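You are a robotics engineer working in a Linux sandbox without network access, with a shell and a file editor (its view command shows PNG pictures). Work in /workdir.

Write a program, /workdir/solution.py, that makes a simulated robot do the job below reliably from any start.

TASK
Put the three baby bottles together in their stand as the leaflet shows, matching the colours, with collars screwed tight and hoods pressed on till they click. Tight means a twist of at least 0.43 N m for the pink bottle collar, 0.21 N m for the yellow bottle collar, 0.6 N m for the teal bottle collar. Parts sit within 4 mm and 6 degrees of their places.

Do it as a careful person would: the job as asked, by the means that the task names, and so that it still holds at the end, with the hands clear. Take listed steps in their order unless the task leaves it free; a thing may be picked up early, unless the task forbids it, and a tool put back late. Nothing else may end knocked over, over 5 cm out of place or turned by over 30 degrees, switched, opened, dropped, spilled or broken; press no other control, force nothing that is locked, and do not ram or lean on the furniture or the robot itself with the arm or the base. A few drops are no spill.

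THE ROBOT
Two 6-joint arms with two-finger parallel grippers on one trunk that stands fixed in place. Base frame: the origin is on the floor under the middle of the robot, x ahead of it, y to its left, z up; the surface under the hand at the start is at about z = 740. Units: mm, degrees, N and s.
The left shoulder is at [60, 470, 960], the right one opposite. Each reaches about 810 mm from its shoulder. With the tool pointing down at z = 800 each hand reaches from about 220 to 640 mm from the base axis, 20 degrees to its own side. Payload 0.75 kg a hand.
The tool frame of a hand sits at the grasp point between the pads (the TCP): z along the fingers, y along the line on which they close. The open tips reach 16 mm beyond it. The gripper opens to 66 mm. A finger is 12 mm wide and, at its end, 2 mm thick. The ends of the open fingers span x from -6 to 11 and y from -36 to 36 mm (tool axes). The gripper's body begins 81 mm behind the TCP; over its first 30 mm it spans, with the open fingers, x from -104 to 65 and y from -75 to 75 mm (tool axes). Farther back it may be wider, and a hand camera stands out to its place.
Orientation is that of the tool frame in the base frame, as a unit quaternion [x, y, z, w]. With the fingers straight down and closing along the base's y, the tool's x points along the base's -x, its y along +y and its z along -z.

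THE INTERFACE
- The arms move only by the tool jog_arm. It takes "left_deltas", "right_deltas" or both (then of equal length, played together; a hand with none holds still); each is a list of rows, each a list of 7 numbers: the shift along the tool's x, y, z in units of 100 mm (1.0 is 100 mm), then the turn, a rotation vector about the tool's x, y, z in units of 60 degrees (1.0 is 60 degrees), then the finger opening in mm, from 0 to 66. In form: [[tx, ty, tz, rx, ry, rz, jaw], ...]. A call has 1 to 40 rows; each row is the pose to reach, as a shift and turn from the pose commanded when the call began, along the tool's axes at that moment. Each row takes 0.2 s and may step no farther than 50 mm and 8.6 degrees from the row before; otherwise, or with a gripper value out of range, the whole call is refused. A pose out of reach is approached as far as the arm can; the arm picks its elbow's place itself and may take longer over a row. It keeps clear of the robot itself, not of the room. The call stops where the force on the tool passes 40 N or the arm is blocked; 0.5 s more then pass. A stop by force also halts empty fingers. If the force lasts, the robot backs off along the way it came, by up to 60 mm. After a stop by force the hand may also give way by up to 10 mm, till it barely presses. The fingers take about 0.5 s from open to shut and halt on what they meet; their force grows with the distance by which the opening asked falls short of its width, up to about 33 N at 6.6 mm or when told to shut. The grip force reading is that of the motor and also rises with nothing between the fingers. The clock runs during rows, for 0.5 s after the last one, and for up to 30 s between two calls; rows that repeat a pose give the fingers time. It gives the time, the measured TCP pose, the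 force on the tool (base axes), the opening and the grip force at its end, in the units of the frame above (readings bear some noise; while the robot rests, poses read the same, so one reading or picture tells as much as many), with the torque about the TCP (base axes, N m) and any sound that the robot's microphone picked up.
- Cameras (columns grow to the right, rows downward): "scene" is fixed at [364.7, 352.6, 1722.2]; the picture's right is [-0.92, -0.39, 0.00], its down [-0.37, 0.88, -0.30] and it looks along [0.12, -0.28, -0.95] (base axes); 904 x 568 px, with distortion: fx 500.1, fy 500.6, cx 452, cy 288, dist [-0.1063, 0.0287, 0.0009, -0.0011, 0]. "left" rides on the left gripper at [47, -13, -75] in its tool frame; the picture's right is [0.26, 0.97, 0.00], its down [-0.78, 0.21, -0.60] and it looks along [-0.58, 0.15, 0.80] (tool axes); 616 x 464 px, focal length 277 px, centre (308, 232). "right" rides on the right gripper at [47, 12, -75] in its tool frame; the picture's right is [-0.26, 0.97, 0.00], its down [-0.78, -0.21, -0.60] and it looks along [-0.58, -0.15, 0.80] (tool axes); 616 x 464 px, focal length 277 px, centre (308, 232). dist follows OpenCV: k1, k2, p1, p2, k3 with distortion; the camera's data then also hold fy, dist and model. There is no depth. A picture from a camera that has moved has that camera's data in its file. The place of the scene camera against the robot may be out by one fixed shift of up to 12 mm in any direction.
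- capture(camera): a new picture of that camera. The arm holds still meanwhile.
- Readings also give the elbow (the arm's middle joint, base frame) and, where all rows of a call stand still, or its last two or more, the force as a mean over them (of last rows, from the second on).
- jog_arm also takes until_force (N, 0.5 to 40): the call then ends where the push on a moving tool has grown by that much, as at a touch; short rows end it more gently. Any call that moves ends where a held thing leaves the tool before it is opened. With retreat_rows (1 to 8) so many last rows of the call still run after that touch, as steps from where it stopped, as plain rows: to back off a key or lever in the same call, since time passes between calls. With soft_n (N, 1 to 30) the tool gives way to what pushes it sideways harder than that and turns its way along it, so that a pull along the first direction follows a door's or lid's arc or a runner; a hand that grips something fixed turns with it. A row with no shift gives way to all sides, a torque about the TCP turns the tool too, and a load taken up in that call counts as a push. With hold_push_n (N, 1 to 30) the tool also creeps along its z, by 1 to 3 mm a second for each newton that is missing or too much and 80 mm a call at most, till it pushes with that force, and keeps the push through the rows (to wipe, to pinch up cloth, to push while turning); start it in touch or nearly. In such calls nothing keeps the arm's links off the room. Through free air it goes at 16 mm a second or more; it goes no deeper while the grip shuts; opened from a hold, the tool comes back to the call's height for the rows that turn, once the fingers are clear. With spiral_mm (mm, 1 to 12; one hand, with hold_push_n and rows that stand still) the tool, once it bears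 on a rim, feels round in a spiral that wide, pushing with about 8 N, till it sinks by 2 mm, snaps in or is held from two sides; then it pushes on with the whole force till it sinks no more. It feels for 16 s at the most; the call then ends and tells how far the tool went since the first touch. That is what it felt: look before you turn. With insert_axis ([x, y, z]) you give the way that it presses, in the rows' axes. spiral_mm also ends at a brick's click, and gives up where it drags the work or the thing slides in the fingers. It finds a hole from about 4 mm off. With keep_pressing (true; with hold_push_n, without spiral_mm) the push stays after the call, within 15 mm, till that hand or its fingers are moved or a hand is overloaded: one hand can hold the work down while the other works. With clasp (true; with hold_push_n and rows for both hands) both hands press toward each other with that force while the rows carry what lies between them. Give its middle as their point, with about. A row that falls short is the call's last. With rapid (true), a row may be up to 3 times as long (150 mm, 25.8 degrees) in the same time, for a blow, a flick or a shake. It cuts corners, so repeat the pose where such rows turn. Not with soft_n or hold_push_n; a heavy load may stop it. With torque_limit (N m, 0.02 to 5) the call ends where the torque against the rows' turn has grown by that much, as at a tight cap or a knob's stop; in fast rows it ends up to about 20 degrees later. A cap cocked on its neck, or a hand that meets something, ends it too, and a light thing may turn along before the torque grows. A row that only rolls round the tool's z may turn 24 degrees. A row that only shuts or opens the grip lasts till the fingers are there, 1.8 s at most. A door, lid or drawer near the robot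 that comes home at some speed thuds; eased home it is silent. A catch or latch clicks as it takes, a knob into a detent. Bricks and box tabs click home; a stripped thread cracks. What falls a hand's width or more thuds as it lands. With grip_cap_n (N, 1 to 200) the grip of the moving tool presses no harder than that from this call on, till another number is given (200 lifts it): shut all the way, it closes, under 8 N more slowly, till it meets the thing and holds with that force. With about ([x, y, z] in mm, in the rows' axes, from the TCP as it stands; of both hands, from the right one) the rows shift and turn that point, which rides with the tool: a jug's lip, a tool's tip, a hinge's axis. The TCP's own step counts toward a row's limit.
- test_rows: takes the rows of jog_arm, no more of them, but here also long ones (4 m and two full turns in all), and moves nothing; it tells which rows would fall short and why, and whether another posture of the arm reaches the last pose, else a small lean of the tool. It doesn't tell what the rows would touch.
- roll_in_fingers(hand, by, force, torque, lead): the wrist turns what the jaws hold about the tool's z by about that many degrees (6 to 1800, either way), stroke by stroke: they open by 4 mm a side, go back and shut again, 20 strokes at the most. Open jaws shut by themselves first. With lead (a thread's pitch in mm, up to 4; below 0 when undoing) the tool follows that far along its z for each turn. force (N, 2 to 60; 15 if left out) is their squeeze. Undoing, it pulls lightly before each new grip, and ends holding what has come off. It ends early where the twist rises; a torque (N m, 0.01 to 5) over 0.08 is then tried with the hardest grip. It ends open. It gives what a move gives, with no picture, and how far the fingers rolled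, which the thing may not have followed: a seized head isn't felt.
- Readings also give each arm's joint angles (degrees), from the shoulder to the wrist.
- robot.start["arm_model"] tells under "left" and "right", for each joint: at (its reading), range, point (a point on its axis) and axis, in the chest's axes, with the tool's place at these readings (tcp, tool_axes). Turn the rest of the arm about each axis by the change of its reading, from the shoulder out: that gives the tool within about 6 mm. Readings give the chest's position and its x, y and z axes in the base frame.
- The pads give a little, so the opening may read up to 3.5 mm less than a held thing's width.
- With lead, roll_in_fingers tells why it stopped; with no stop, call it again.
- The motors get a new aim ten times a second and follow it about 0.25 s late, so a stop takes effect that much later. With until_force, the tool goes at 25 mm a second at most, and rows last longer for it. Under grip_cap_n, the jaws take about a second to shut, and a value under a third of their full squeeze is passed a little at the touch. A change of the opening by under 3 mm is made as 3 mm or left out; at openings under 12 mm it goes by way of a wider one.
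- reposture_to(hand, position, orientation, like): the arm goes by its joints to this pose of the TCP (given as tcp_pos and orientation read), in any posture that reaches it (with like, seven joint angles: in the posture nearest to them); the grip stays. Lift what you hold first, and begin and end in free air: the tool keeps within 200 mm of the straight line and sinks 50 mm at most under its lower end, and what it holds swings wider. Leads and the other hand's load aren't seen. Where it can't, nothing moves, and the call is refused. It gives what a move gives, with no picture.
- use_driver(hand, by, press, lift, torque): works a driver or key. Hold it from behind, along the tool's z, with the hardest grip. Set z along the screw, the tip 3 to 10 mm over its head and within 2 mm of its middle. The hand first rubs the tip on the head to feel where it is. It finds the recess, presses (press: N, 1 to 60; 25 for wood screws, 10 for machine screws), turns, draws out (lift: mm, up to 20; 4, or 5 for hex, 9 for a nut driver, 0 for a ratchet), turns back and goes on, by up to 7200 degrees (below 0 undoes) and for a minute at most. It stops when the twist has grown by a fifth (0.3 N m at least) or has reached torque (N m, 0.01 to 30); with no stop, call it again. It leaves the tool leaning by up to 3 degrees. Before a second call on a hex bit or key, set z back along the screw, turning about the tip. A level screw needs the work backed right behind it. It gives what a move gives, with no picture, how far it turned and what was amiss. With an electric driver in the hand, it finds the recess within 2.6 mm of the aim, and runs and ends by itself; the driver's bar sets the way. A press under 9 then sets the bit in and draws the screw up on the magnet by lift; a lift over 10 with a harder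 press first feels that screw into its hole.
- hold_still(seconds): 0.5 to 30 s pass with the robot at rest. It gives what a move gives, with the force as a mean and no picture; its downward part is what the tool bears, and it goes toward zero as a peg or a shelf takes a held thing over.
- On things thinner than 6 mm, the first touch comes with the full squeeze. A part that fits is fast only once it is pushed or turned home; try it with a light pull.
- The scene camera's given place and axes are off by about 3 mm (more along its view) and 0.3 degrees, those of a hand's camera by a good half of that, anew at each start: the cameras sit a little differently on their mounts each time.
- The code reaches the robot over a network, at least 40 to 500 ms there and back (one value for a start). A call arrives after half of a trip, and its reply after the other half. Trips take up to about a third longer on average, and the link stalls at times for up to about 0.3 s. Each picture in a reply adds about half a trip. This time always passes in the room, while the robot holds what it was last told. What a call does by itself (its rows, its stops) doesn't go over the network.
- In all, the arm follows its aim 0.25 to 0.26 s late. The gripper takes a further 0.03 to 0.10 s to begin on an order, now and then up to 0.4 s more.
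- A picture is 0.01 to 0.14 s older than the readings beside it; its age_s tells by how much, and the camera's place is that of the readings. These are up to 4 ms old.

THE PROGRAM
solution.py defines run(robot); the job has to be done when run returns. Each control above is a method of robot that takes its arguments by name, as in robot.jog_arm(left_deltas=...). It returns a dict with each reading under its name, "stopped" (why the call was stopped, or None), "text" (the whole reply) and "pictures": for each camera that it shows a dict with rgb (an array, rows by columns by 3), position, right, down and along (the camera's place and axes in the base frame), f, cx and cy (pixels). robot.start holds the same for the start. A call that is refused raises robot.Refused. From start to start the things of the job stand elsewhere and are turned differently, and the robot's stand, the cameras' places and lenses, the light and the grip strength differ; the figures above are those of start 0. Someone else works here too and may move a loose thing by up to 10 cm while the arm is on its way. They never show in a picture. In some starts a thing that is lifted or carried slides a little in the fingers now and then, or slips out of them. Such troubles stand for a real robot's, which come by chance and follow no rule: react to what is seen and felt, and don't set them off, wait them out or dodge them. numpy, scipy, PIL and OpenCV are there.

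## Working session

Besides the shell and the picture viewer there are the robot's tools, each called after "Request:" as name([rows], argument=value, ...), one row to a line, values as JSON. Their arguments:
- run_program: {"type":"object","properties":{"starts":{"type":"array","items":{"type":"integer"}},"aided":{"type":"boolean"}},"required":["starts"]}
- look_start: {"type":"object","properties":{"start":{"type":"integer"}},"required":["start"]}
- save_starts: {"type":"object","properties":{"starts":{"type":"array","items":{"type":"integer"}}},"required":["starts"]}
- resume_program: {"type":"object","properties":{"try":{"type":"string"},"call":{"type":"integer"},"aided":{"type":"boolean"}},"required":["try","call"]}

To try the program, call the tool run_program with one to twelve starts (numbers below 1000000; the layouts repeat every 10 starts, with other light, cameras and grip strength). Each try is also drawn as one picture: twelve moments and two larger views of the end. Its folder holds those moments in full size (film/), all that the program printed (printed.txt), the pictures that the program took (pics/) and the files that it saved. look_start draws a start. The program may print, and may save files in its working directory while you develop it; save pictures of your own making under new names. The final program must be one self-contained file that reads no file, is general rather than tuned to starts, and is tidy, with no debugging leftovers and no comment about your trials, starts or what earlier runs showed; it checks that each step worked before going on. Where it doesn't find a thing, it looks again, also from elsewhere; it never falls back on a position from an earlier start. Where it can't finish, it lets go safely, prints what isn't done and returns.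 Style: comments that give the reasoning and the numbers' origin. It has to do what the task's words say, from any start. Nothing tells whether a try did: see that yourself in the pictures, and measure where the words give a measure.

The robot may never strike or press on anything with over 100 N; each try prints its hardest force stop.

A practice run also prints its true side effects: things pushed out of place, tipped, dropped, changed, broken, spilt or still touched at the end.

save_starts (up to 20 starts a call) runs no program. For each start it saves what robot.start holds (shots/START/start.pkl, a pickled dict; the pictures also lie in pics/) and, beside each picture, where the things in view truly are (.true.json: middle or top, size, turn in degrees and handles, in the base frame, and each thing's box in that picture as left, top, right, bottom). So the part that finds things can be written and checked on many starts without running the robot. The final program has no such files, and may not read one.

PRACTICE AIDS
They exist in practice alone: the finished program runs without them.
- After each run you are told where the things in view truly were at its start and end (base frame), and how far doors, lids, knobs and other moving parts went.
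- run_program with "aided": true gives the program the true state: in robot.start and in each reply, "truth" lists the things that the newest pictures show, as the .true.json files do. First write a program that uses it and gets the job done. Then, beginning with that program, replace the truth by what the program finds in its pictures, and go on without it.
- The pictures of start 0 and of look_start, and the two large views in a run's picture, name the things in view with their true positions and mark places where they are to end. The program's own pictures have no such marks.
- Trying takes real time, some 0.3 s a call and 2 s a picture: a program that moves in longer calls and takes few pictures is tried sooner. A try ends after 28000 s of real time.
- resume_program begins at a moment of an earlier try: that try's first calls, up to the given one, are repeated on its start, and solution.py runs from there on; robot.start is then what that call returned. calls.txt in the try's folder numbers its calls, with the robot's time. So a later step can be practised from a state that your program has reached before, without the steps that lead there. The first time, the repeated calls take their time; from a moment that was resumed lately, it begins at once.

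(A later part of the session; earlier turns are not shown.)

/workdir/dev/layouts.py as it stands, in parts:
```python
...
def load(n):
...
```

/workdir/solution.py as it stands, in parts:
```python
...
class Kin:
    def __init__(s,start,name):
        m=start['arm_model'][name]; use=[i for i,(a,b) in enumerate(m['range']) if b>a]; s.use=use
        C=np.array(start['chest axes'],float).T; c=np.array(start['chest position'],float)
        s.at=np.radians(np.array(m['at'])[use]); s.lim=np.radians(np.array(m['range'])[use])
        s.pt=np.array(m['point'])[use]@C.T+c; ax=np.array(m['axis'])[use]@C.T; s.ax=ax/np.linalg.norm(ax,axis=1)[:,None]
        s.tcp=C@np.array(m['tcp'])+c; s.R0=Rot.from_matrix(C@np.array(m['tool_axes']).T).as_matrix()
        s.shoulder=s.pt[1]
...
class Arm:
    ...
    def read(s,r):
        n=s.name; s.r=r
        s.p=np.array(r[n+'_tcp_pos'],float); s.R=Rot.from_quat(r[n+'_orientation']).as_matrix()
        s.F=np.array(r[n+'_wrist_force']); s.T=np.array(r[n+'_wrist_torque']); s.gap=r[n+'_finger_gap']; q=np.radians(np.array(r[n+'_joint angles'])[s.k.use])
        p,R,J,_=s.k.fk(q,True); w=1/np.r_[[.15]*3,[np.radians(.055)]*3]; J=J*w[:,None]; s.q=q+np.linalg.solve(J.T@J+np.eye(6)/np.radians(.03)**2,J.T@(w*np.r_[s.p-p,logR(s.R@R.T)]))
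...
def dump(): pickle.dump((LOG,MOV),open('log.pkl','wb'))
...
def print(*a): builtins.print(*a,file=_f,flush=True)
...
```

View /workdir/tmp/a.png

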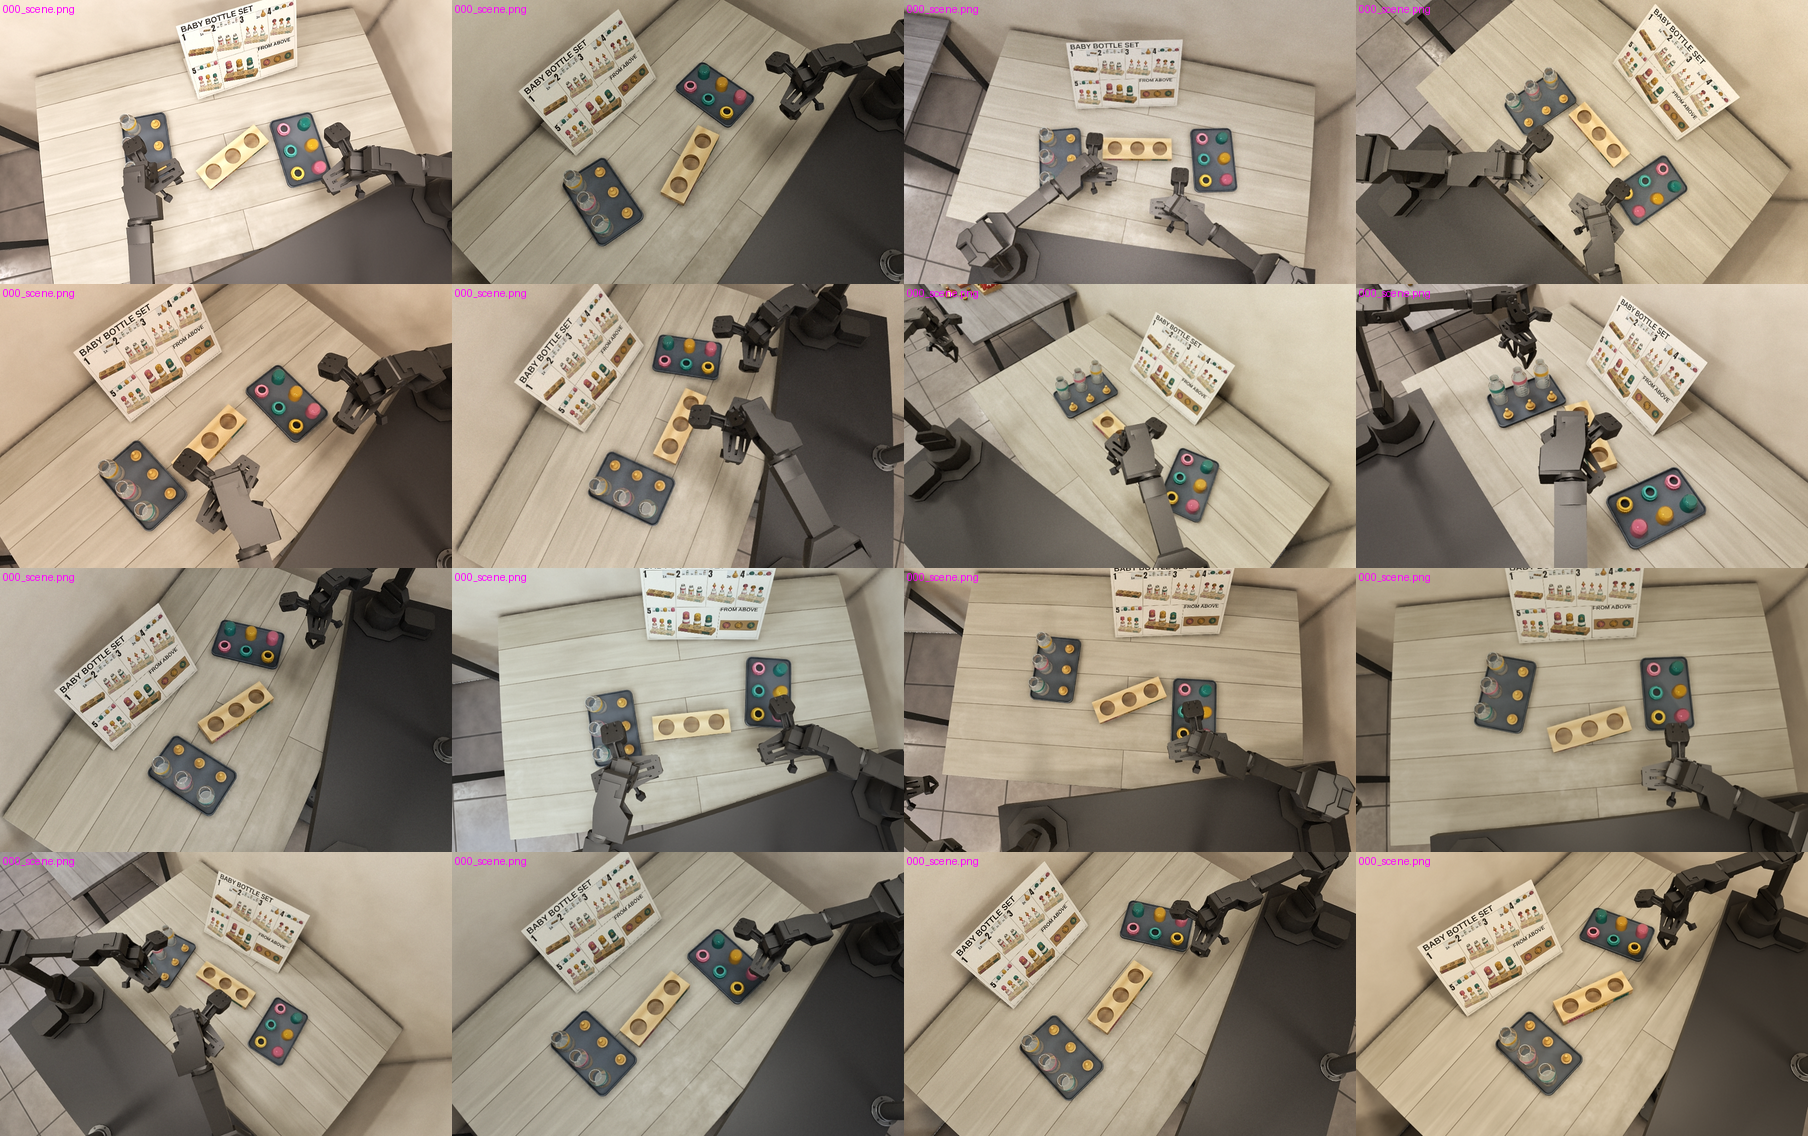

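```bash
cd /workdir; mkdir -p src; cat > src/a_head.py <<'EOF'
"""Assembles three baby bottles in their stand.

Lengths are in mm and in the base frame; angles are in radians unless a name or a comment says degrees.
"""
import cv2
import numpy as np
from scipy.spatial.transform import Rotation

DEG = np.pi / 180
UP = np.array([0., 0., 1.])


class Failed(Exception):
    """A step did not work; the text says which and why."""


def norm(v):
    return np.linalg.norm(v, axis=-1)


def unit(v):
    return v / (norm(v)[..., None] + 1e-12)


def turn(vector):
    return Rotation.from_rotvec(vector).as_matrix()


def turn_vector(matrix):
    return Rotation.from_matrix(matrix).as_rotvec()


def about_z(angle):
    return turn(np.multiply.outer(angle, UP))


def about_y(angle):
    return turn(np.multiply.outer(angle, [0., 1., 0.]))


def pointing(yaw, tilt):
    """Tool axes with the fingers down, then swung by tilt toward the heading yaw; they close across that heading."""
    return about_z(yaw) @ about_y(np.pi - np.asarray(tilt))


def heading(v):
    return np.arctan2(v[..., 1], v[..., 0])


def wrap(angle):
    return (angle + np.pi) % (2 * np.pi) - np.pi


EOF
cat > src/b_arm.py <<'EOF'
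# ---------------------------------------------------------------------------------------------------------- arms

class Arm:
    """One arm: its kinematics, what the pictures have taught about its errors, and its moves.

    Joint angles are kept in a plain z-y-y-z-y-z form, which has a closed inverse. `read` are the angles at the
    motors, `q` the true ones.
    """
    # Friction lets a joint rest anywhere in a band round its command. Half widths and middles of these bands, as
    # small steps of the joints to and fro show them; one shoulder carries the whole arm and has the widest.
    BAND = np.array([.17, 1.05, .40, .25, .12, .20]) * DEG
    BAND_MIDDLE = np.array([0, .5, -.2, 0, .3, 0]) * DEG

    def __init__(self, robot, name):
        self.robot, self.name = robot, name
        model = robot.start['arm_model'][name]
        chest, origin = np.transpose(robot.start['chest axes']), robot.start['chest position']
        self.used = [i for i, (low, high) in enumerate(model['range']) if high > low]
        points = np.array(model['point'])[self.used] @ chest.T + origin
        tcp = chest @ model['tcp'] + origin
        self.shoulder = points[1]
        self.links = norm(np.diff([points[1], points[2], points[4], tcp], axis=0))
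        # Errors, filled in from pictures: joint offsets, sag per lever arm, shift of the base.
        self.offset, self.sag, self.shift = np.zeros(6), np.zeros(6), np.zeros(3)
        q = self.inverse(tcp, chest @ np.transpose(model['tool_axes']))
        self.sign = np.sign(np.sum(self.chain(q)[3] * (np.array(model['axis'])[self.used] @ chest.T), axis=1))
        self.zero = q - self.sign * np.radians(model['at'])[self.used]
        self.limits = np.sort(self.zero + self.sign * np.radians(model['range'])[self.used].T, axis=0)
        self.lag = np.zeros(6)          # where each joint stands in its friction band
        self.jaw = 66.
        self.held = None
        self.note(robot.start)

    def chain(self, q):
        """TCP, tool axes, and a point on and the direction of each joint axis, for one or many postures."""
        q = np.asarray(q)
        frame, point, points, axes = np.eye(3), self.shoulder + np.zeros(q.shape[:-1] + (3,)), [], []
        for i, length in enumerate((0, self.links[0], self.links[1], 0, 0, self.links[2])):
            pitch = i in (1, 2, 4)
            frame = frame @ (about_y if pitch else about_z)(q[..., i])
            points.append(point)
            axes.append(frame[..., 1 if pitch else 2])
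            point = point + length * frame[..., 2]
        return point, frame, np.stack(points, -2), np.stack(axes, -2)

    def jacobian(self, q):
        tcp, _, points, axes = self.chain(q)
        return np.concatenate([np.cross(axes, tcp[..., None, :] - points), axes], -1).swapaxes(-1, -2)

    def inverse(self, tcp, axes):
        """The elbow-up posture with the forearm rolled least; nan where the pose is out of reach."""
        upper, fore, hand = self.links
        wrist = tcp - hand * axes[..., 2] - self.shoulder - self.shift
        span = norm(wrist)
        bend = (span ** 2 - upper ** 2 - fore ** 2) / (2 * upper * fore)
        elbow = np.arccos(np.where(abs(bend) <= 1, bend, np.nan))
        lean = np.arccos(wrist[..., 2] / span) - np.arctan2(fore * np.sin(elbow), upper + fore * np.cos(elbow))
        waist = heading(wrist)
        rest = (about_z(waist) @ about_y(np.nan_to_num(lean + elbow))).swapaxes(-1, -2) @ axes
        roll = (heading(rest[..., 2]) + np.pi / 2) % np.pi - np.pi / 2
        rest = about_z(-roll) @ rest
        pitch = np.arctan2(rest[..., 0, 2], rest[..., 2, 2])
        return np.stack([waist, lean, elbow, roll, pitch, np.arctan2(rest[..., 1, 0], rest[..., 1, 1])], -1)

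    def error(self, q):
        """True minus read joint angles. A joint sags with the lever of the hand's weight about it."""
        return self.offset + self.sag * self.jacobian(q)[..., 2, :]

    @property
    def q(self):
        return self.read + self.error(self.read)

    def pose(self, q=None):
        tcp, axes = self.chain(self.q if q is None else q)[:2]
        return tcp + self.shift, axes

    def note(self, reply):
        """Takes in a reply. Joint and tool readings are both rounded, so the two are averaged by their steps."""
        get = lambda key: np.array(reply[f'{self.name}_{key}'], float)
        q = self.zero + self.sign * np.radians(get('joint angles'))[self.used]
        tcp, axes = self.chain(q)[:2]
        miss = np.r_[get('tcp_pos') - tcp, turn_vector(Rotation.from_quat(get('orientation')).as_matrix() @ axes.T)]
        weight = 1 / np.repeat([.15, .055 * DEG], 3)
        jac = self.jacobian(q) * weight[:, None]
        self.read = q + np.linalg.solve(jac.T @ jac + np.eye(6) / (.03 * DEG) ** 2, jac.T @ (weight * miss))
        self.force, self.torque, self.gap = get('wrist_force'), get('wrist_torque'), float(get('finger_gap'))
        self.reply = reply

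    def jog(self, rows, **options):
        self.note(self.robot.jog_arm(**{f'{self.name}_deltas': np.asarray(rows, float).tolist()}, **options))
        return self.reply['stopped']

    def command(self, aims, **options):
        """Sends motor aims as rows. Returns why the call was stopped, or None."""
        before, aim = self.read, self.read - self.lag - self.BAND_MIDDLE
        start, start_axes = self.chain(aim)[:2]
        tcp, axes = self.chain(aims)[:2]
        rows = np.c_[(tcp - start) @ start_axes / 100, turn_vector(start_axes.T @ axes) / (60 * DEG),
                     np.full(len(aims), self.jaw)]
        stopped = self.jog(rows, **options)
        # After a stop the robot aims at where it stands.
        self.lag = np.zeros(6) if stopped else self.lag + self.read - before - (aims[-1] - aim)
        return stopped

    def follow(self, path, free=True):
        """Runs through true postures, aiming ahead of each joint by its friction band."""
        for piece in np.array_split(path, 1 + len(path) // 36):
            before, lag, aims = self.read, self.lag, []
            wanted = piece - self.error(piece)
            steps = np.diff(np.vstack([before, wanted]), axis=0)
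            for q, step in zip(wanted, steps):
                # The factor crosses a band within a twelfth of its width, so a joint that hardly moves is left be.
                lag = np.clip(lag - 12 * step, -self.BAND, self.BAND)
                aims.append(q - lag - self.BAND_MIDDLE)
            stopped = self.command(np.array(aims + aims[-1:]))
            if stopped:
                return stopped
            if free:
                moved = (self.read - before) * np.sign(steps[-1]) > .25 * DEG
                self.lag = np.where(moved, -np.sign(steps[-1]) * self.BAND, np.clip(self.lag, -self.BAND, self.BAND))
        return None

    def line(self, start, tcp, axes, step=15.):
        """Postures along a straight line from the posture start to a pose."""
        first, first_axes = self.pose(start)
        swing = turn_vector(axes @ first_axes.T)
        count = int(max(norm(tcp - first) / step, norm(swing) / (4 * DEG))) + 1
        t = np.arange(1, count + 1)[:, None] / count
        return self.inverse(first + t * (tcp - first), turn(t * swing) @ first_axes)

    def sweep(self, start, end):
        """Postures along a straight line of the joints, in steps of at most 30 mm and 6 degrees of the tool."""
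        tcp, axes = self.chain(np.linspace(start, end, 21))[:2]
        turns = norm(turn_vector(axes[1:] @ axes[:-1].swapaxes(1, 2)))
        count = int(20 * max(norm(np.diff(tcp, axis=0)).max() / 30, turns.max() / (6 * DEG))) + 1
        return np.linspace(start, end, count + 1)[1:]

    def grip(self, jaw, **options):
        self.jaw, before = jaw, self.read
        self.jog([[0, 0, 0, 0, 0, 0, jaw]] * 3, **options)
        self.lag = self.lag + self.read - before


EOF
cat > dev/harness.py <<'EOF'
# ---- development harness (not part of the final program)
import pickle, builtins, time, traceback
np.set_printoptions(suppress=True, linewidth=220, precision=1)
_log = open('log.txt', 'w')
def dbg(*a): builtins.print(*a, file=_log, flush=True)
class Spy:
    def __init__(s, robot):
        s._r = robot; s.start = robot.start; s.Refused = robot.Refused; s.calls = []; s.n = 0; s.last = robot.start; s.truth = None
    def __getattr__(s, name):
        def call(**kw):
            r = getattr(s._r, name)(**kw); s.n += 1
            keep = dict(r)
            if r.get('pictures'): keep['pictures'] = {k: {**v, 'rgb': cv2.imencode('.png', v['rgb'])[1]} for k, v in r['pictures'].items()}; s.truth = r.get('truth')
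            if name != 'capture': s.last = r
            s.calls.append((name, kw, keep)); return r
        return call
_run = run
def run(robot):
    spy = Spy(robot); globals()['SPY'] = spy
    try: _run(spy)
    except BaseException: dbg(traceback.format_exc()); raise
    finally: pickle.dump((robot.start, spy.calls), open('calls.pkl', 'wb'))
EOF
cat > dev/s1.py <<'EOF'
def run(robot):
    L,R=Arm(robot,'left'),Arm(robot,'right')
    def go(a,p,yaw,tilt,jaw=66):
        q=a.inverse(np.array(p,float),pointing(yaw*DEG,tilt*DEG))
        if np.isnan(q).any(): dbg('unreachable',p); return
        a.jaw=jaw; st=a.follow(a.sweep(a.q,q)); dbg(a.name,p,a.pose()[0]-p,st)
        return True
    def view(a,tgt,d,yaw,tilt,jaw=66):
        O=pointing(yaw*DEG,tilt*DEG); p=np.array(tgt,float)-O@(np.array([47,0,-75])+d*unit(np.array([-.3,0,1])))
        p[2]=max(p[2],940 if a is L else 900)
        if go(a,p,yaw,tilt,jaw): robot.capture(camera=a.name)
    go(L,[300,500,1020],5,0); go(R,[300,-500,1020],-5,0); tr=robot.capture(camera='scene')['truth']
    get=lambda n:np.mean([t['centre'] for t in tr if n in t['name']],axis=0)
    lt,rt,st=get('teat'),get('collar'),get('stand')
    view(L,lt,380,-10,0); view(L,lt,300,-60,10,30); view(L,lt+[0,60,40],260,20,25); view(L,st,330,-30,5,45); view(L,st,280,-100,0); view(L,(st+lt)/2,360,-20,-15)
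    view(L,lt,260,-10,35); go(L,[300,500,1020],5,0)
    view(R,rt,380,10,0); view(R,rt,280,70,10,30); view(R,rt-[0,60,0],240,-20,25); view(R,st,380,40,15,45); view(R,st,330,70,35); view(R,rt,260,30,-15); view(R,rt,220,20,35)
EOF
cat src/a_head.py src/b_arm.py dev/s1.py dev/harness.py > solution.py; python3 - <<'EOF'
import pickle,numpy as np
exec(open('/workdir/src/a_head.py').read()+open('/workdir/src/b_arm.py').read())
np.set_printoptions(suppress=True,linewidth=220,precision=2)
class Rb: pass
for n in (0,1,2):
    r=Rb(); r.start=pickle.load(open(f'/workdir/shots/{n}/start.pkl','rb'))
    for a in ('left','right'):
        A=Arm(r,a); print(A.links,A.sign,np.degrees(A.zero),A.pose()[0]-r.start[a+'_tcp_pos'],np.degrees(A.q))
print(np.degrees(A.limits))
q=A.q+np.random.randn(5,6)*.2; print(np.degrees(A.inverse(*A.pose(q))-q))
EOF
```

```text
[305.84 299.98 199.82] [-1.  1.  1. -1.  1. -1.] [ -0.    11.23 -11.23   0.02  -0.03  -0.06] [ 0.1  -0.12  0.06] [-35.4   19.71  80.09   0.03  80.86 -35.45]
[305.86 300.03 199.72] [1. 1. 1. 1. 1. 1.] [  0.01  11.21 -11.21  -0.04  -0.03   0.05] [ 0.03  0.03 -0.05] [53.9  37.59 52.48 -0.03 90.67 53.76]
[305.82 299.96 199.72] [-1.  1.  1. -1.  1. -1.] [ -0.01  11.23 -11.23   0.01  -0.04  -0.05] [0.04 0.01 0.14] [-18.21  25.07  71.2   -0.07  84.46 -18.16]
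[305.86 299.99 199.72] [1. 1. 1. 1. 1. 1.] [ -0.01  11.23 -11.23  -0.05  -0.02   0.05] [-0.05  0.2   0.03] [60.55 28.02 56.89  0.02 95.89 60.65]
[305.83 299.93 199.74] [-1.  1.  1. -1.  1. -1.] [  0.01  11.23 -11.23  -0.03  -0.03  -0.03] [0.11 0.05 0.13] [50.03 13.94 83.4  -0.04 84.76 50.06]
[305.89 300.   199.72] [1. 1. 1. 1. 1. 1.] [  0.02  11.22 -11.2   -0.04  -0.03   0.06] [-0.04  0.09  0.01] [60.11 24.8  60.2  -0.03 95.87 60.05]
[[-174.98  -92.78   -9.2  -175.04 -105.03 -174.94]
 [ 175.02   81.22  166.8   174.96  125.97  175.06]]
[[-0.  0. -0. -0.  0. -0.]
 [ 0. -0. -0.  0.  0.  0.]
 [ 0.  0. -0. -0.  0.  0.]
 [-0.  0.  0. -0. -0. -0.]
 [ 0.  0. -0.  0.  0.  0.]]
```

Request:
run_program(starts=[1,2,3,4,5,6,7,8,9,10], aided=true)

```text
start 1: the program ran to its end; ended at 50 s after 26 calls; force stops 0; side effects: none; picture: runs/014_start1/film.png
truly, at the start (base frame, mm): wooden bottle stand middle [504.0, 103.0, 758.0], turned -75.0 degrees; pink baby bottle middle [676.0, 413.0, 804.0], turned -104.0 degrees; bottle teat middle [574.0, 351.0, 766.0], turned -104.0 degrees; yellow baby bottle middle [759.0, 393.0, 804.0], turned -79.0 degrees; bottle teat middle [657.0, 331.0, 766.0], turned -104.0 degrees; teal baby bottle middle [594.0, 433.0, 804.0], turned -54.0 degrees; bottle teat middle [739.0, 311.0, 766.0], turned -104.0 degrees; pink bottle collar middle [518.0, -113.0, 755.0], turned -101.0 degrees; pink bottle hood middle [337.0, -160.0, 766.0], turned -101.0 degrees; yellow bottle collar middle [351.0, -82.0, 755.0], turned -101.0 degrees; yellow bottle hood middle [420.0, -176.0, 766.0], turned -101.0 degrees; teal bottle collar middle [435.0, -97.0, 755.0], turned -101.0 degrees; teal bottle hood middle [504.0,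 -192.0, 766.0], turned -101.0 degrees; drying tray middle [667.0, 374.0, 747.0], turned -104.0 degrees; drying tray middle [427.0, -137.0, 747.0], turned -101.0 degrees
truly, at the end (base frame, mm): wooden bottle stand middle [504.0, 103.0, 758.0], turned -75.0 degrees; pink baby bottle middle [676.0, 413.0, 804.0], turned -104.0 degrees; bottle teat middle [574.0, 351.0, 766.0], turned -104.0 degrees; yellow baby bottle middle [759.0, 393.0, 804.0], turned -79.0 degrees; bottle teat middle [657.0, 331.0, 766.0], turned -104.0 degrees; teal baby bottle middle [594.0, 433.0, 804.0], turned -54.0 degrees; bottle teat middle [739.0, 311.0, 766.0], turned -104.0 degrees; pink bottle collar middle [518.0, -113.0, 755.0], turned -101.0 degrees; pink bottle hood middle [337.0, -160.0, 766.0], turned -101.0 degrees; yellow bottle collar middle [351.0, -82.0, 755.0], turned -101.0 degrees; yellow bottle hood middle [420.0, -176.0, 766.0], turned -101.0 degrees; teal bottle collar middle [435.0, -97.0, 755.0], turned -101.0 degrees; teal bottle hood middle [504.0, -192.0, 766.0], turned -101.0 degrees; drying tray middle [427.0, -137.0, 747.0], turned -101.0 degrees

start 2: the program ran to its end; ended at 48 s after 26 calls; force stops 0; side effects: none; picture: runs/014_start2/film.png
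truly, at the start (base frame, mm): wooden bottle stand middle [465.0, 84.0, 758.0], turned -80.0 degrees; pink baby bottle middle [632.0, 397.0, 804.0], turned -106.0 degrees; bottle teat middle [526.0, 341.0, 766.0], turned -106.0 degrees; yellow baby bottle middle [713.0, 373.0, 804.0], turned -81.0 degrees; bottle teat middle [608.0, 316.0, 766.0], turned -106.0 degrees; teal baby bottle middle [550.0, 421.0, 804.0], turned -56.0 degrees; bottle teat middle [689.0, 292.0, 766.0], turned -106.0 degrees; pink bottle collar middle [653.0, -163.0, 755.0], turned -93.0 degrees; pink bottle hood middle [479.0, -234.0, 766.0], turned -93.0 degrees; yellow bottle collar middle [483.0, -154.0, 755.0], turned -93.0 degrees; yellow bottle hood middle [564.0, -239.0, 766.0], turned -93.0 degrees; teal bottle collar middle [568.0, -159.0, 755.0], turned -93.0 degrees; teal bottle hood middle [649.0, -243.0, 766.0], turned -93.0 degrees; drying tray middle [566.0, -199.0, 747.0], turned -93.0 degrees
truly, at the end (base frame, mm): wooden bottle stand middle [465.0, 84.0, 758.0], turned -80.0 degrees; pink baby bottle middle [632.0, 397.0, 804.0], turned -106.0 degrees; bottle teat middle [526.0, 341.0, 766.0], turned -106.0 degrees; yellow baby bottle middle [713.0, 373.0, 804.0], turned -81.0 degrees; bottle teat middle [608.0, 316.0, 766.0], turned -106.0 degrees; teal baby bottle middle [550.0, 421.0, 804.0], turned -56.0 degrees; bottle teat middle [689.0, 292.0, 766.0], turned -106.0 degrees; pink bottle collar middle [653.0, -163.0, 755.0], turned -93.0 degrees; pink bottle hood middle [479.0, -234.0, 766.0], turned -93.0 degrees; yellow bottle collar middle [483.0, -154.0, 755.0], turned -93.0 degrees; yellow bottle hood middle [564.0, -239.0, 766.0], turned -93.0 degrees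; teal bottle collar middle [568.0, -159.0, 755.0], turned -93.0 degrees; teal bottle hood middle [649.0, -243.0, 766.0], turned -93.0 degrees; drying tray middle [566.0, -199.0, 747.0], turned -93.0 degrees; drying tray middle [620.0, 359.0, 747.0], turned -106.0 degrees

start 3: the program ran to its end; ended at 47 s after 24 calls; force stops 0; side effects: none; picture: runs/014_start3/film.png
truly, at the start (base frame, mm): wooden bottle stand middle [544.0, 85.0, 758.0], turned -82.0 degrees; pink baby bottle middle [450.0, 420.0, 804.0], turned -77.0 degrees; bottle teat middle [386.0, 319.0, 766.0], turned -77.0 degrees; yellow baby bottle middle [533.0, 439.0, 804.0], turned -52.0 degrees; bottle teat middle [469.0, 338.0, 766.0], turned -77.0 degrees; teal baby bottle middle [367.0, 401.0, 804.0], turned -27.0 degrees; bottle teat middle [552.0, 357.0, 766.0], turned -77.0 degrees; pink bottle collar middle [625.0, -167.0, 755.0], turned -80.0 degrees; pink bottle hood middle [471.0, -275.0, 766.0], turned -80.0 degrees; yellow bottle collar middle [457.0, -196.0, 755.0], turned -80.0 degrees; yellow bottle hood middle [554.0, -260.0, 766.0], turned -80.0 degrees; teal bottle collar middle [541.0, -181.0, 755.0], turned -80.0 degrees; teal bottle hood middle [638.0, -246.0, 766.0], turned -80.0 degrees; drying tray middle [459.0, 381.0, 747.0], turned -77.0 degrees; drying tray middle [548.0, -221.0, 747.0], turned -80.0 degrees
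truly, at the end (base frame, mm): wooden bottle stand middle [544.0, 85.0, 758.0], turned -82.0 degrees; pink baby bottle middle [450.0, 420.0, 804.0], turned -77.0 degrees; bottle teat middle [386.0, 319.0, 766.0], turned -77.0 degrees; yellow baby bottle middle [533.0, 439.0, 804.0], turned -52.0 degrees; bottle teat middle [469.0, 338.0, 766.0], turned -77.0 degrees; teal baby bottle middle [367.0, 401.0, 804.0], turned -27.0 degrees; bottle teat middle [552.0, 357.0, 766.0], turned -77.0 degrees; pink bottle collar middle [625.0, -167.0, 755.0], turned -80.0 degrees; pink bottle hood middle [471.0, -275.0, 766.0], turned -80.0 degrees; yellow bottle collar middle [457.0, -196.0, 755.0], turned -80.0 degrees; yellow bottle hood middle [554.0, -260.0, 766.0], turned -80.0 degrees; teal bottle collar middle [541.0, -181.0, 755.0], turned -80.0 degrees; teal bottle hood middle [638.0, -246.0, 766.0], turned -80.0 degrees; drying tray middle [548.0, -221.0, 747.0], turned -80.0 degrees; drying tray middle [459.0, 381.0, 747.0], turned -77.0 degrees

start 4: the program ran to its end; ended at 54 s after 22 calls; force stops 0; side effects: none; picture: runs/014_start4/film.png
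truly, at the start (base frame, mm): wooden bottle stand middle [589.0, 108.0, 758.0], turned -98.0 degrees; pink baby bottle middle [541.0, 413.0, 804.0], turned -102.0 degrees; bottle teat middle [440.0, 350.0, 766.0], turned -102.0 degrees; yellow baby bottle middle [624.0, 395.0, 804.0], turned -77.0 degrees; bottle teat middle [523.0, 331.0, 766.0], turned -102.0 degrees; teal baby bottle middle [458.0, 432.0, 804.0], turned -52.0 degrees; bottle teat middle [606.0, 313.0, 766.0], turned -102.0 degrees; pink bottle collar middle [653.0, -167.0, 755.0], turned -105.0 degrees; pink bottle hood middle [468.0, -199.0, 766.0], turned -105.0 degrees; yellow bottle collar middle [489.0, -122.0, 755.0], turned -105.0 degrees; yellow bottle hood middle [550.0, -222.0, 766.0], turned -105.0 degrees; teal bottle collar middle [571.0, -144.0, 755.0], turned -105.0 degrees; teal bottle hood middle [632.0, -244.0, 766.0], turned -105.0 degrees; drying tray middle [561.0, -183.0, 747.0], turned -105.0 degrees; drying tray middle [533.0, 374.0, 747.0], turned -102.0 degrees
truly, at the end (base frame, mm): wooden bottle stand middle [589.0, 108.0, 758.0], turned -98.0 degrees; pink baby bottle middle [541.0, 413.0, 804.0], turned -102.0 degrees; bottle teat middle [440.0, 350.0, 766.0], turned -102.0 degrees; yellow baby bottle middle [624.0, 395.0, 804.0], turned -77.0 degrees; bottle teat middle [523.0, 331.0, 766.0], turned -102.0 degrees; teal baby bottle middle [458.0, 432.0, 804.0], turned -52.0 degrees; bottle teat middle [606.0, 313.0, 766.0], turned -102.0 degrees; pink bottle collar middle [653.0, -167.0, 755.0], turned -105.0 degrees; pink bottle hood middle [468.0, -199.0, 766.0], turned -105.0 degrees; yellow bottle collar middle [489.0, -122.0, 755.0], turned -105.0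 degrees; yellow bottle hood middle [550.0, -222.0, 766.0], turned -105.0 degrees; teal bottle collar middle [571.0, -144.0, 755.0], turned -105.0 degrees; teal bottle hood middle [632.0, -244.0, 766.0], turned -105.0 degrees; drying tray middle [561.0, -183.0, 747.0], turned -105.0 degrees; drying tray middle [533.0, 374.0, 747.0], turned -102.0 degrees

start 5: the program ran to its end; ended at 52 s after 22 calls; force stops 0; side effects: none; picture: runs/014_start5/film.png
truly, at the start (base frame, mm): wooden bottle stand middle [564.0, 130.0, 758.0], turned -93.0 degrees; pink baby bottle middle [648.0, 410.0, 804.0], turned -96.0 degrees; bottle teat middle [554.0, 336.0, 766.0], turned -96.0 degrees; yellow baby bottle middle [732.0, 401.0, 804.0], turned -71.0 degrees; bottle teat middle [639.0, 326.0, 766.0], turned -96.0 degrees; teal baby bottle middle [563.0, 419.0, 804.0], turned -46.0 degrees; bottle teat middle [723.0, 317.0, 766.0], turned -96.0 degrees; pink bottle collar middle [546.0, -126.0, 755.0], turned -100.0 degrees; pink bottle hood middle [364.0, -174.0, 766.0], turned -100.0 degrees; yellow bottle collar middle [379.0, -95.0, 755.0], turned -100.0 degrees; yellow bottle hood middle [448.0, -189.0, 766.0], turned -100.0 degrees; teal bottle collar middle [462.0, -110.0, 755.0], turned -100.0 degrees; teal bottle hood middle [532.0, -204.0, 766.0], turned -100.0 degrees; drying tray middle [455.0, -150.0, 747.0], turned -100.0 degrees; drying tray middle [643.0, 370.0, 747.0], turned -96.0 degrees
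truly, at the end (base frame, mm): wooden bottle stand middle [564.0, 130.0, 758.0], turned -93.0 degrees; pink baby bottle middle [648.0, 410.0, 804.0], turned -96.0 degrees; bottle teat middle [554.0, 336.0, 766.0], turned -96.0 degrees; yellow baby bottle middle [732.0, 401.0, 804.0], turned -71.0 degrees; bottle teat middle [639.0, 326.0, 766.0], turned -96.0 degrees; teal baby bottle middle [563.0, 419.0, 804.0], turned -46.0 degrees; bottle teat middle [723.0, 317.0, 766.0], turned -96.0 degrees; pink bottle collar middle [546.0, -126.0, 755.0], turned -100.0 degrees; pink bottle hood middle [364.0, -174.0, 766.0], turned -100.0 degrees; yellow bottle collar middle [379.0, -95.0, 755.0], turned -100.0 degrees; yellow bottle hood middle [448.0, -189.0, 766.0], turned -100.0 degrees; teal bottle collar middle [462.0, -110.0, 755.0], turned -100.0 degrees; teal bottle hood middle [532.0, -204.0, 766.0], turned -100.0 degrees; drying tray middle [455.0, -150.0, 747.0], turned -100.0 degrees

start 6: the program ran to its end; ended at 62 s after 26 calls; force stops 0; side effects: none; picture: runs/014_start6/film.png
truly, at the start (base frame, mm): wooden bottle stand middle [485.0, 16.0, 758.0], turned -102.0 degrees; pink baby bottle middle [606.0, 304.0, 804.0], turned -101.0 degrees; bottle teat middle [507.0, 237.0, 766.0], turned -101.0 degrees; yellow baby bottle middle [689.0, 288.0, 804.0], turned -76.0 degrees; bottle teat middle [590.0, 221.0, 766.0], turned -101.0 degrees; teal baby bottle middle [522.0, 320.0, 804.0], turned -51.0 degrees; bottle teat middle [674.0, 206.0, 766.0], turned -101.0 degrees; pink bottle collar middle [604.0, -230.0, 755.0], turned -87.0 degrees; pink bottle hood middle [439.0, -319.0, 766.0], turned -87.0 degrees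; yellow bottle collar middle [434.0, -240.0, 755.0], turned -87.0 degrees; yellow bottle hood middle [524.0, -315.0, 766.0], turned -87.0 degrees; teal bottle collar middle [519.0, -235.0, 755.0], turned -87.0 degrees; teal bottle hood middle [609.0, -310.0, 766.0], turned -87.0 degrees; drying tray middle [521.0, -275.0, 747.0], turned -87.0 degrees; drying tray middle [598.0, 265.0, 747.0], turned -101.0 degrees
truly, at the end (base frame, mm): wooden bottle stand middle [485.0, 16.0, 758.0], turned -102.0 degrees; pink baby bottle middle [606.0, 304.0, 804.0], turned -101.0 degrees; bottle teat middle [507.0, 237.0, 766.0], turned -101.0 degrees; yellow baby bottle middle [689.0, 288.0, 804.0], turned -76.0 degrees; bottle teat middle [590.0, 221.0, 766.0], turned -101.0 degrees; teal baby bottle middle [522.0, 320.0, 804.0], turned -51.0 degrees; bottle teat middle [674.0, 206.0, 766.0], turned -101.0 degrees; pink bottle collar middle [604.0, -230.0, 755.0], turned -87.0 degrees; pink bottle hood middle [439.0, -319.0, 766.0], turned -87.0 degrees; yellow bottle collar middle [434.0, -240.0, 755.0], turned -87.0 degrees; yellow bottle hood middle [524.0, -315.0, 766.0], turned -87.0 degrees; teal bottle collar middle [519.0, -235.0, 755.0], turned -87.0 degrees; teal bottle hood middle [609.0, -310.0, 766.0], turned -87.0 degrees; drying tray middle [521.0, -275.0, 747.0], turned -87.0 degrees; leaflet middle [855.0, -113.0, 873.0], turned -106.0 degrees

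start 7: the program ran to its end; ended at 57 s after 28 calls; force stops 0; side effects: none; picture: runs/014_start7/film.png
truly, at the start (base frame, mm): wooden bottle stand middle [521.0, 39.0, 758.0], turned -102.0 degrees; pink baby bottle middle [631.0, 350.0, 804.0], turned -111.0 degrees; bottle teat middle [522.0, 301.0, 766.0], turned -111.0 degrees; yellow baby bottle middle [711.0, 320.0, 804.0], turned -86.0 degrees; bottle teat middle [602.0, 271.0, 766.0], turned -111.0 degrees; teal baby bottle middle [552.0, 380.0, 804.0], turned -61.0 degrees; bottle teat middle [681.0, 241.0, 766.0], turned -111.0 degrees; pink bottle collar middle [593.0, -229.0, 755.0], turned -80.0 degrees; pink bottle hood middle [440.0, -337.0, 766.0], turned -80.0 degrees; yellow bottle collar middle [426.0, -258.0, 755.0], turned -80.0 degrees; yellow bottle hood middle [523.0, -322.0, 766.0], turned -80.0 degrees; teal bottle collar middle [510.0, -243.0, 755.0], turned -80.0 degrees; teal bottle hood middle [607.0, -307.0, 766.0], turned -80.0 degrees; drying tray middle [517.0, -283.0, 747.0], turned -80.0 degrees
truly, at the end (base frame, mm): wooden bottle stand middle [521.0, 39.0, 758.0], turned -102.0 degrees; pink baby bottle middle [631.0, 350.0, 804.0], turned -111.0 degrees; bottle teat middle [522.0, 301.0, 766.0], turned -111.0 degrees; yellow baby bottle middle [711.0, 320.0, 804.0], turned -86.0 degrees; bottle teat middle [602.0, 271.0, 766.0], turned -111.0 degrees; teal baby bottle middle [552.0, 380.0, 804.0], turned -61.0 degrees; bottle teat middle [681.0, 241.0, 766.0], turned -111.0 degrees; pink bottle collar middle [593.0, -229.0, 755.0], turned -80.0 degrees; pink bottle hood middle [440.0, -337.0, 766.0], turned -80.0 degrees; yellow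 bottle collar middle [426.0, -258.0, 755.0], turned -80.0 degrees; yellow bottle hood middle [523.0, -322.0, 766.0], turned -80.0 degrees; teal bottle collar middle [510.0, -243.0, 755.0], turned -80.0 degrees; teal bottle hood middle [607.0, -307.0, 766.0], turned -80.0 degrees; drying tray middle [517.0, -283.0, 747.0], turned -80.0 degrees

start 8: the program ran to its end; ended at 42 s after 22 calls; force stops 0; side effects: none; picture: runs/014_start8/film.png
truly, at the start (base frame, mm): wooden bottle stand middle [555.0, 125.0, 758.0], turned -107.0 degrees; pink baby bottle middle [482.0, 440.0, 804.0], turned -99.0 degrees; bottle teat middle [385.0, 370.0, 766.0], turned -99.0 degrees; yellow baby bottle middle [566.0, 426.0, 804.0], turned -74.0 degrees; bottle teat middle [468.0, 357.0, 766.0], turned -99.0 degrees; teal baby bottle middle [398.0, 453.0, 804.0], turned -49.0 degrees; bottle teat middle [552.0, 343.0, 766.0], turned -99.0 degrees; pink bottle collar middle [655.0, -164.0, 755.0], turned -102.0 degrees; pink bottle hood middle [472.0, -206.0, 766.0], turned -102.0 degrees; yellow bottle collar middle [489.0, -127.0, 755.0], turned -102.0 degrees; yellow bottle hood middle [555.0, -224.0, 766.0], turned -102.0 degrees; teal bottle collar middle [572.0, -146.0, 755.0], turned -102.0 degrees; teal bottle hood middle [638.0, -242.0, 766.0], turned -102.0 degrees; drying tray middle [476.0, 400.0, 747.0], turned -99.0 degrees; drying tray middle [563.0, -185.0, 747.0], turned -102.0 degrees; leaflet middle [847.0, 202.0, 873.0], turned -95.0 degrees
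truly, at the end (base frame, mm): wooden bottle stand middle [555.0, 125.0, 758.0], turned -107.0 degrees; pink baby bottle middle [482.0, 440.0, 804.0], turned -99.0 degrees; bottle teat middle [385.0, 370.0, 766.0], turned -99.0 degrees; yellow baby bottle middle [566.0, 426.0, 804.0], turned -74.0 degrees; bottle teat middle [468.0, 357.0, 766.0], turned -99.0 degrees; teal baby bottle middle [398.0, 453.0, 804.0], turned -49.0 degrees; bottle teat middle [552.0, 343.0, 766.0], turned -99.0 degrees; pink bottle collar middle [655.0, -164.0, 755.0], turned -102.0 degrees; pink bottle hood middle [472.0, -206.0, 766.0], turned -102.0 degrees; yellow bottle collar middle [489.0, -127.0, 755.0], turned -102.0 degrees; yellow bottle hood middle [555.0, -224.0, 766.0], turned -102.0 degrees; teal bottle collar middle [572.0, -146.0, 755.0], turned -102.0 degrees; teal bottle hood middle [638.0, -242.0, 766.0], turned -102.0 degrees; drying tray middle [563.0, -185.0, 747.0], turned -102.0 degrees; drying tray middle [476.0, 400.0, 747.0], turned -99.0 degrees

start 9: the program ran to its end; ended at 53 s after 26 calls; force stops 0; side effects: none; picture: runs/014_start9/film.png
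truly, at the start (base frame, mm): wooden bottle stand middle [496.0, 23.0, 758.0], turned -128.0 degrees; pink baby bottle middle [592.0, 313.0, 804.0], turned -107.0 degrees; bottle teat middle [486.0, 258.0, 766.0], turned -107.0 degrees; yellow baby bottle middle [673.0, 288.0, 804.0], turned -82.0 degrees; bottle teat middle [567.0, 233.0, 766.0], turned -107.0 degrees; teal baby bottle middle [511.0, 338.0, 804.0], turned -57.0 degrees; bottle teat middle [648.0, 208.0, 766.0], turned -107.0 degrees; pink bottle collar middle [610.0, -231.0, 755.0], turned -90.0 degrees; pink bottle hood middle [441.0, -312.0, 766.0], turned -90.0 degrees; yellow bottle collar middle [440.0, -232.0, 755.0], turned -90.0 degrees; yellow bottle hood middle [526.0, -311.0, 766.0], turned -90.0 degrees; teal bottle collar middle [525.0, -231.0, 755.0], turned -90.0 degrees; teal bottle hood middle [611.0, -311.0, 766.0], turned -90.0 degrees; drying tray middle [525.0, -271.0, 747.0], turned -90.0 degrees
truly, at the end (base frame, mm): wooden bottle stand middle [496.0, 23.0, 758.0], turned -128.0 degrees; pink baby bottle middle [592.0, 313.0, 804.0], turned -107.0 degrees; bottle teat middle [486.0, 258.0, 766.0], turned -107.0 degrees; yellow baby bottle middle [673.0, 288.0, 804.0], turned -82.0 degrees; bottle teat middle [567.0, 233.0, 766.0], turned -107.0 degrees; teal baby bottle middle [511.0, 338.0, 804.0], turned -57.0 degrees; bottle teat middle [648.0, 208.0, 766.0], turned -107.0 degrees; pink bottle collar middle [610.0, -231.0, 755.0], turned -90.0 degrees; pink bottle hood middle [441.0, -312.0, 766.0], turned -90.0 degrees; yellow bottle collar middle [440.0, -232.0, 755.0], turned -90.0 degrees; yellow bottle hood middle [526.0, -311.0, 766.0], turned -90.0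 degrees; teal bottle collar middle [525.0, -231.0, 755.0], turned -90.0 degrees; teal bottle hood middle [611.0, -311.0, 766.0], turned -90.0 degrees; drying tray middle [525.0, -271.0, 747.0], turned -90.0 degrees

start 10: the program ran to its end; ended at 69 s after 28 calls; force stops 0; side effects: none; picture: runs/014_start10/film.png
truly, at the start (base frame, mm): wooden bottle stand middle [478.0, 73.0, 758.0], turned -101.0 degrees; pink baby bottle middle [553.0, 382.0, 804.0], turned -97.0 degrees; bottle teat middle [458.0, 309.0, 766.0], turned -97.0 degrees; yellow baby bottle middle [637.0, 372.0, 804.0], turned -72.0 degrees; bottle teat middle [543.0, 299.0, 766.0], turned -97.0 degrees; teal baby bottle middle [468.0, 392.0, 804.0], turned -47.0 degrees; bottle teat middle [627.0, 289.0, 766.0], turned -97.0 degrees; pink bottle collar middle [605.0, -228.0, 755.0], turned -110.0 degrees; pink bottle hood middle [418.0, -244.0, 766.0], turned -110.0 degrees; yellow bottle collar middle [445.0, -169.0, 755.0], turned -110.0 degrees; yellow bottle hood middle [497.0, -274.0, 766.0], turned -110.0 degrees; teal bottle collar middle [525.0, -199.0, 755.0], turned -110.0 degrees; teal bottle hood middle [577.0, -303.0, 766.0], turned -110.0 degrees; drying tray middle [511.0, -236.0, 747.0], turned -110.0 degrees; drying tray middle [548.0, 342.0, 747.0], turned -97.0 degrees
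truly, at the end (base frame, mm): wooden bottle stand middle [478.0, 73.0, 758.0], turned -101.0 degrees; pink baby bottle middle [553.0, 382.0, 804.0], turned -97.0 degrees; bottle teat middle [458.0, 309.0, 766.0], turned -97.0 degrees; yellow baby bottle middle [637.0, 372.0, 804.0], turned -72.0 degrees; bottle teat middle [543.0, 299.0, 766.0], turned -97.0 degrees; teal baby bottle middle [468.0, 392.0, 804.0], turned -47.0 degrees; bottle teat middle [627.0, 289.0, 766.0], turned -97.0 degrees; pink bottle collar middle [605.0, -228.0, 755.0], turned -110.0 degrees; pink bottle hood middle [418.0, -244.0, 766.0], turned -110.0 degrees; yellow bottle collar middle [445.0, -169.0, 755.0], turned -110.0 degrees; yellow bottle hood middle [497.0, -274.0, 766.0], turned -110.0 degrees; teal bottle collar middle [525.0, -199.0, 755.0], turned -110.0 degrees; teal bottle hood middle [577.0, -303.0, 766.0], turned -110.0 degrees; drying tray middle [511.0, -236.0, 747.0], turned -110.0 degrees; drying tray middle [548.0, 342.0, 747.0], turned -97.0 degrees
```

```bash
cd /workdir; ls runs; cat runs/*_start3/log.txt
```

```text
002_start0
003_start0
004_start0
005_start0
006_start0
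007_start0
008_start0
009_start0
010_start0
011_start0
012_start0
013_start0
014_start1
014_start10
014_start2
014_start3
014_start4
014_start5
014_start6
014_start7
014_start8
014_start9
left [300, 500, 1020] [-1.7 -1.2  0.9] None
right [300, -500, 1020] [-0.9  0.8  0.3] None
left [ 407.8  348.8 1055. ] [ 2.6  0.3 -5.9] None
left [431.3 403.4 968.3] [-1.4  0.4  3.1] None
left [376.3 364.3 952. ] [-0.1 -0.1  1.2] None
left [484.5 119.3 994. ] [ 3.2 -0.7 -7.5] None
unreachable [549.8 117.9 951.2]
unreachable [ 520.9  206.3 1037.2]
left [348.3 359.3 940. ] [0.7 0.8 4.5] None
left [300, 500, 1020] [ 0.1 -1.9 -4. ] None
right [ 479.8 -192.1 1044. ] [  4.4  -2.8 -11.3] None
right [ 518.3 -243.8  939.4] [-2.3  1.9  1. ] None
right [ 460.8 -212.1  900. ] [ 1.1 -1.4  0.7] None
unreachable [ 440.7   -1.7 1021. ]
right [483.3 -81.8 928.1] [-0.3 -1.  -1.6] None
unreachable [ 556.8 -172.2  930.3]
right [ 455.4 -212.5  900. ] [0.4 1.4 3. ] None
```

```bash
cd /workdir; python3 - <<'EOF'
import pickle,numpy as np,cv2
ims=[]
for n,ks in ((2,(1,3)),(5,(2,8)),(9,(1,4))):
    st,calls=pickle.load(open(f'runs/014_start{n}/calls.pkl','rb')); caps=[c for c in calls if c[0]=='capture']
    for k in ks: ims.append(cv2.imdecode(list(caps[k][2]['pictures'].values())[0]['rgb'],1))
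LOG,MOV=pickle.load(open('runs/008_start0/log.pkl','rb'))
for k in (2,3,7,8,12,13): ims.append(LOG[k]['pic']['rgb'])
cv2.imwrite('tmp/a.png',np.vstack([np.hstack(ims[k:k+3]) for k in (0,3,6,9)])[...,::-1])
EOF
```

```text
(no output)
```

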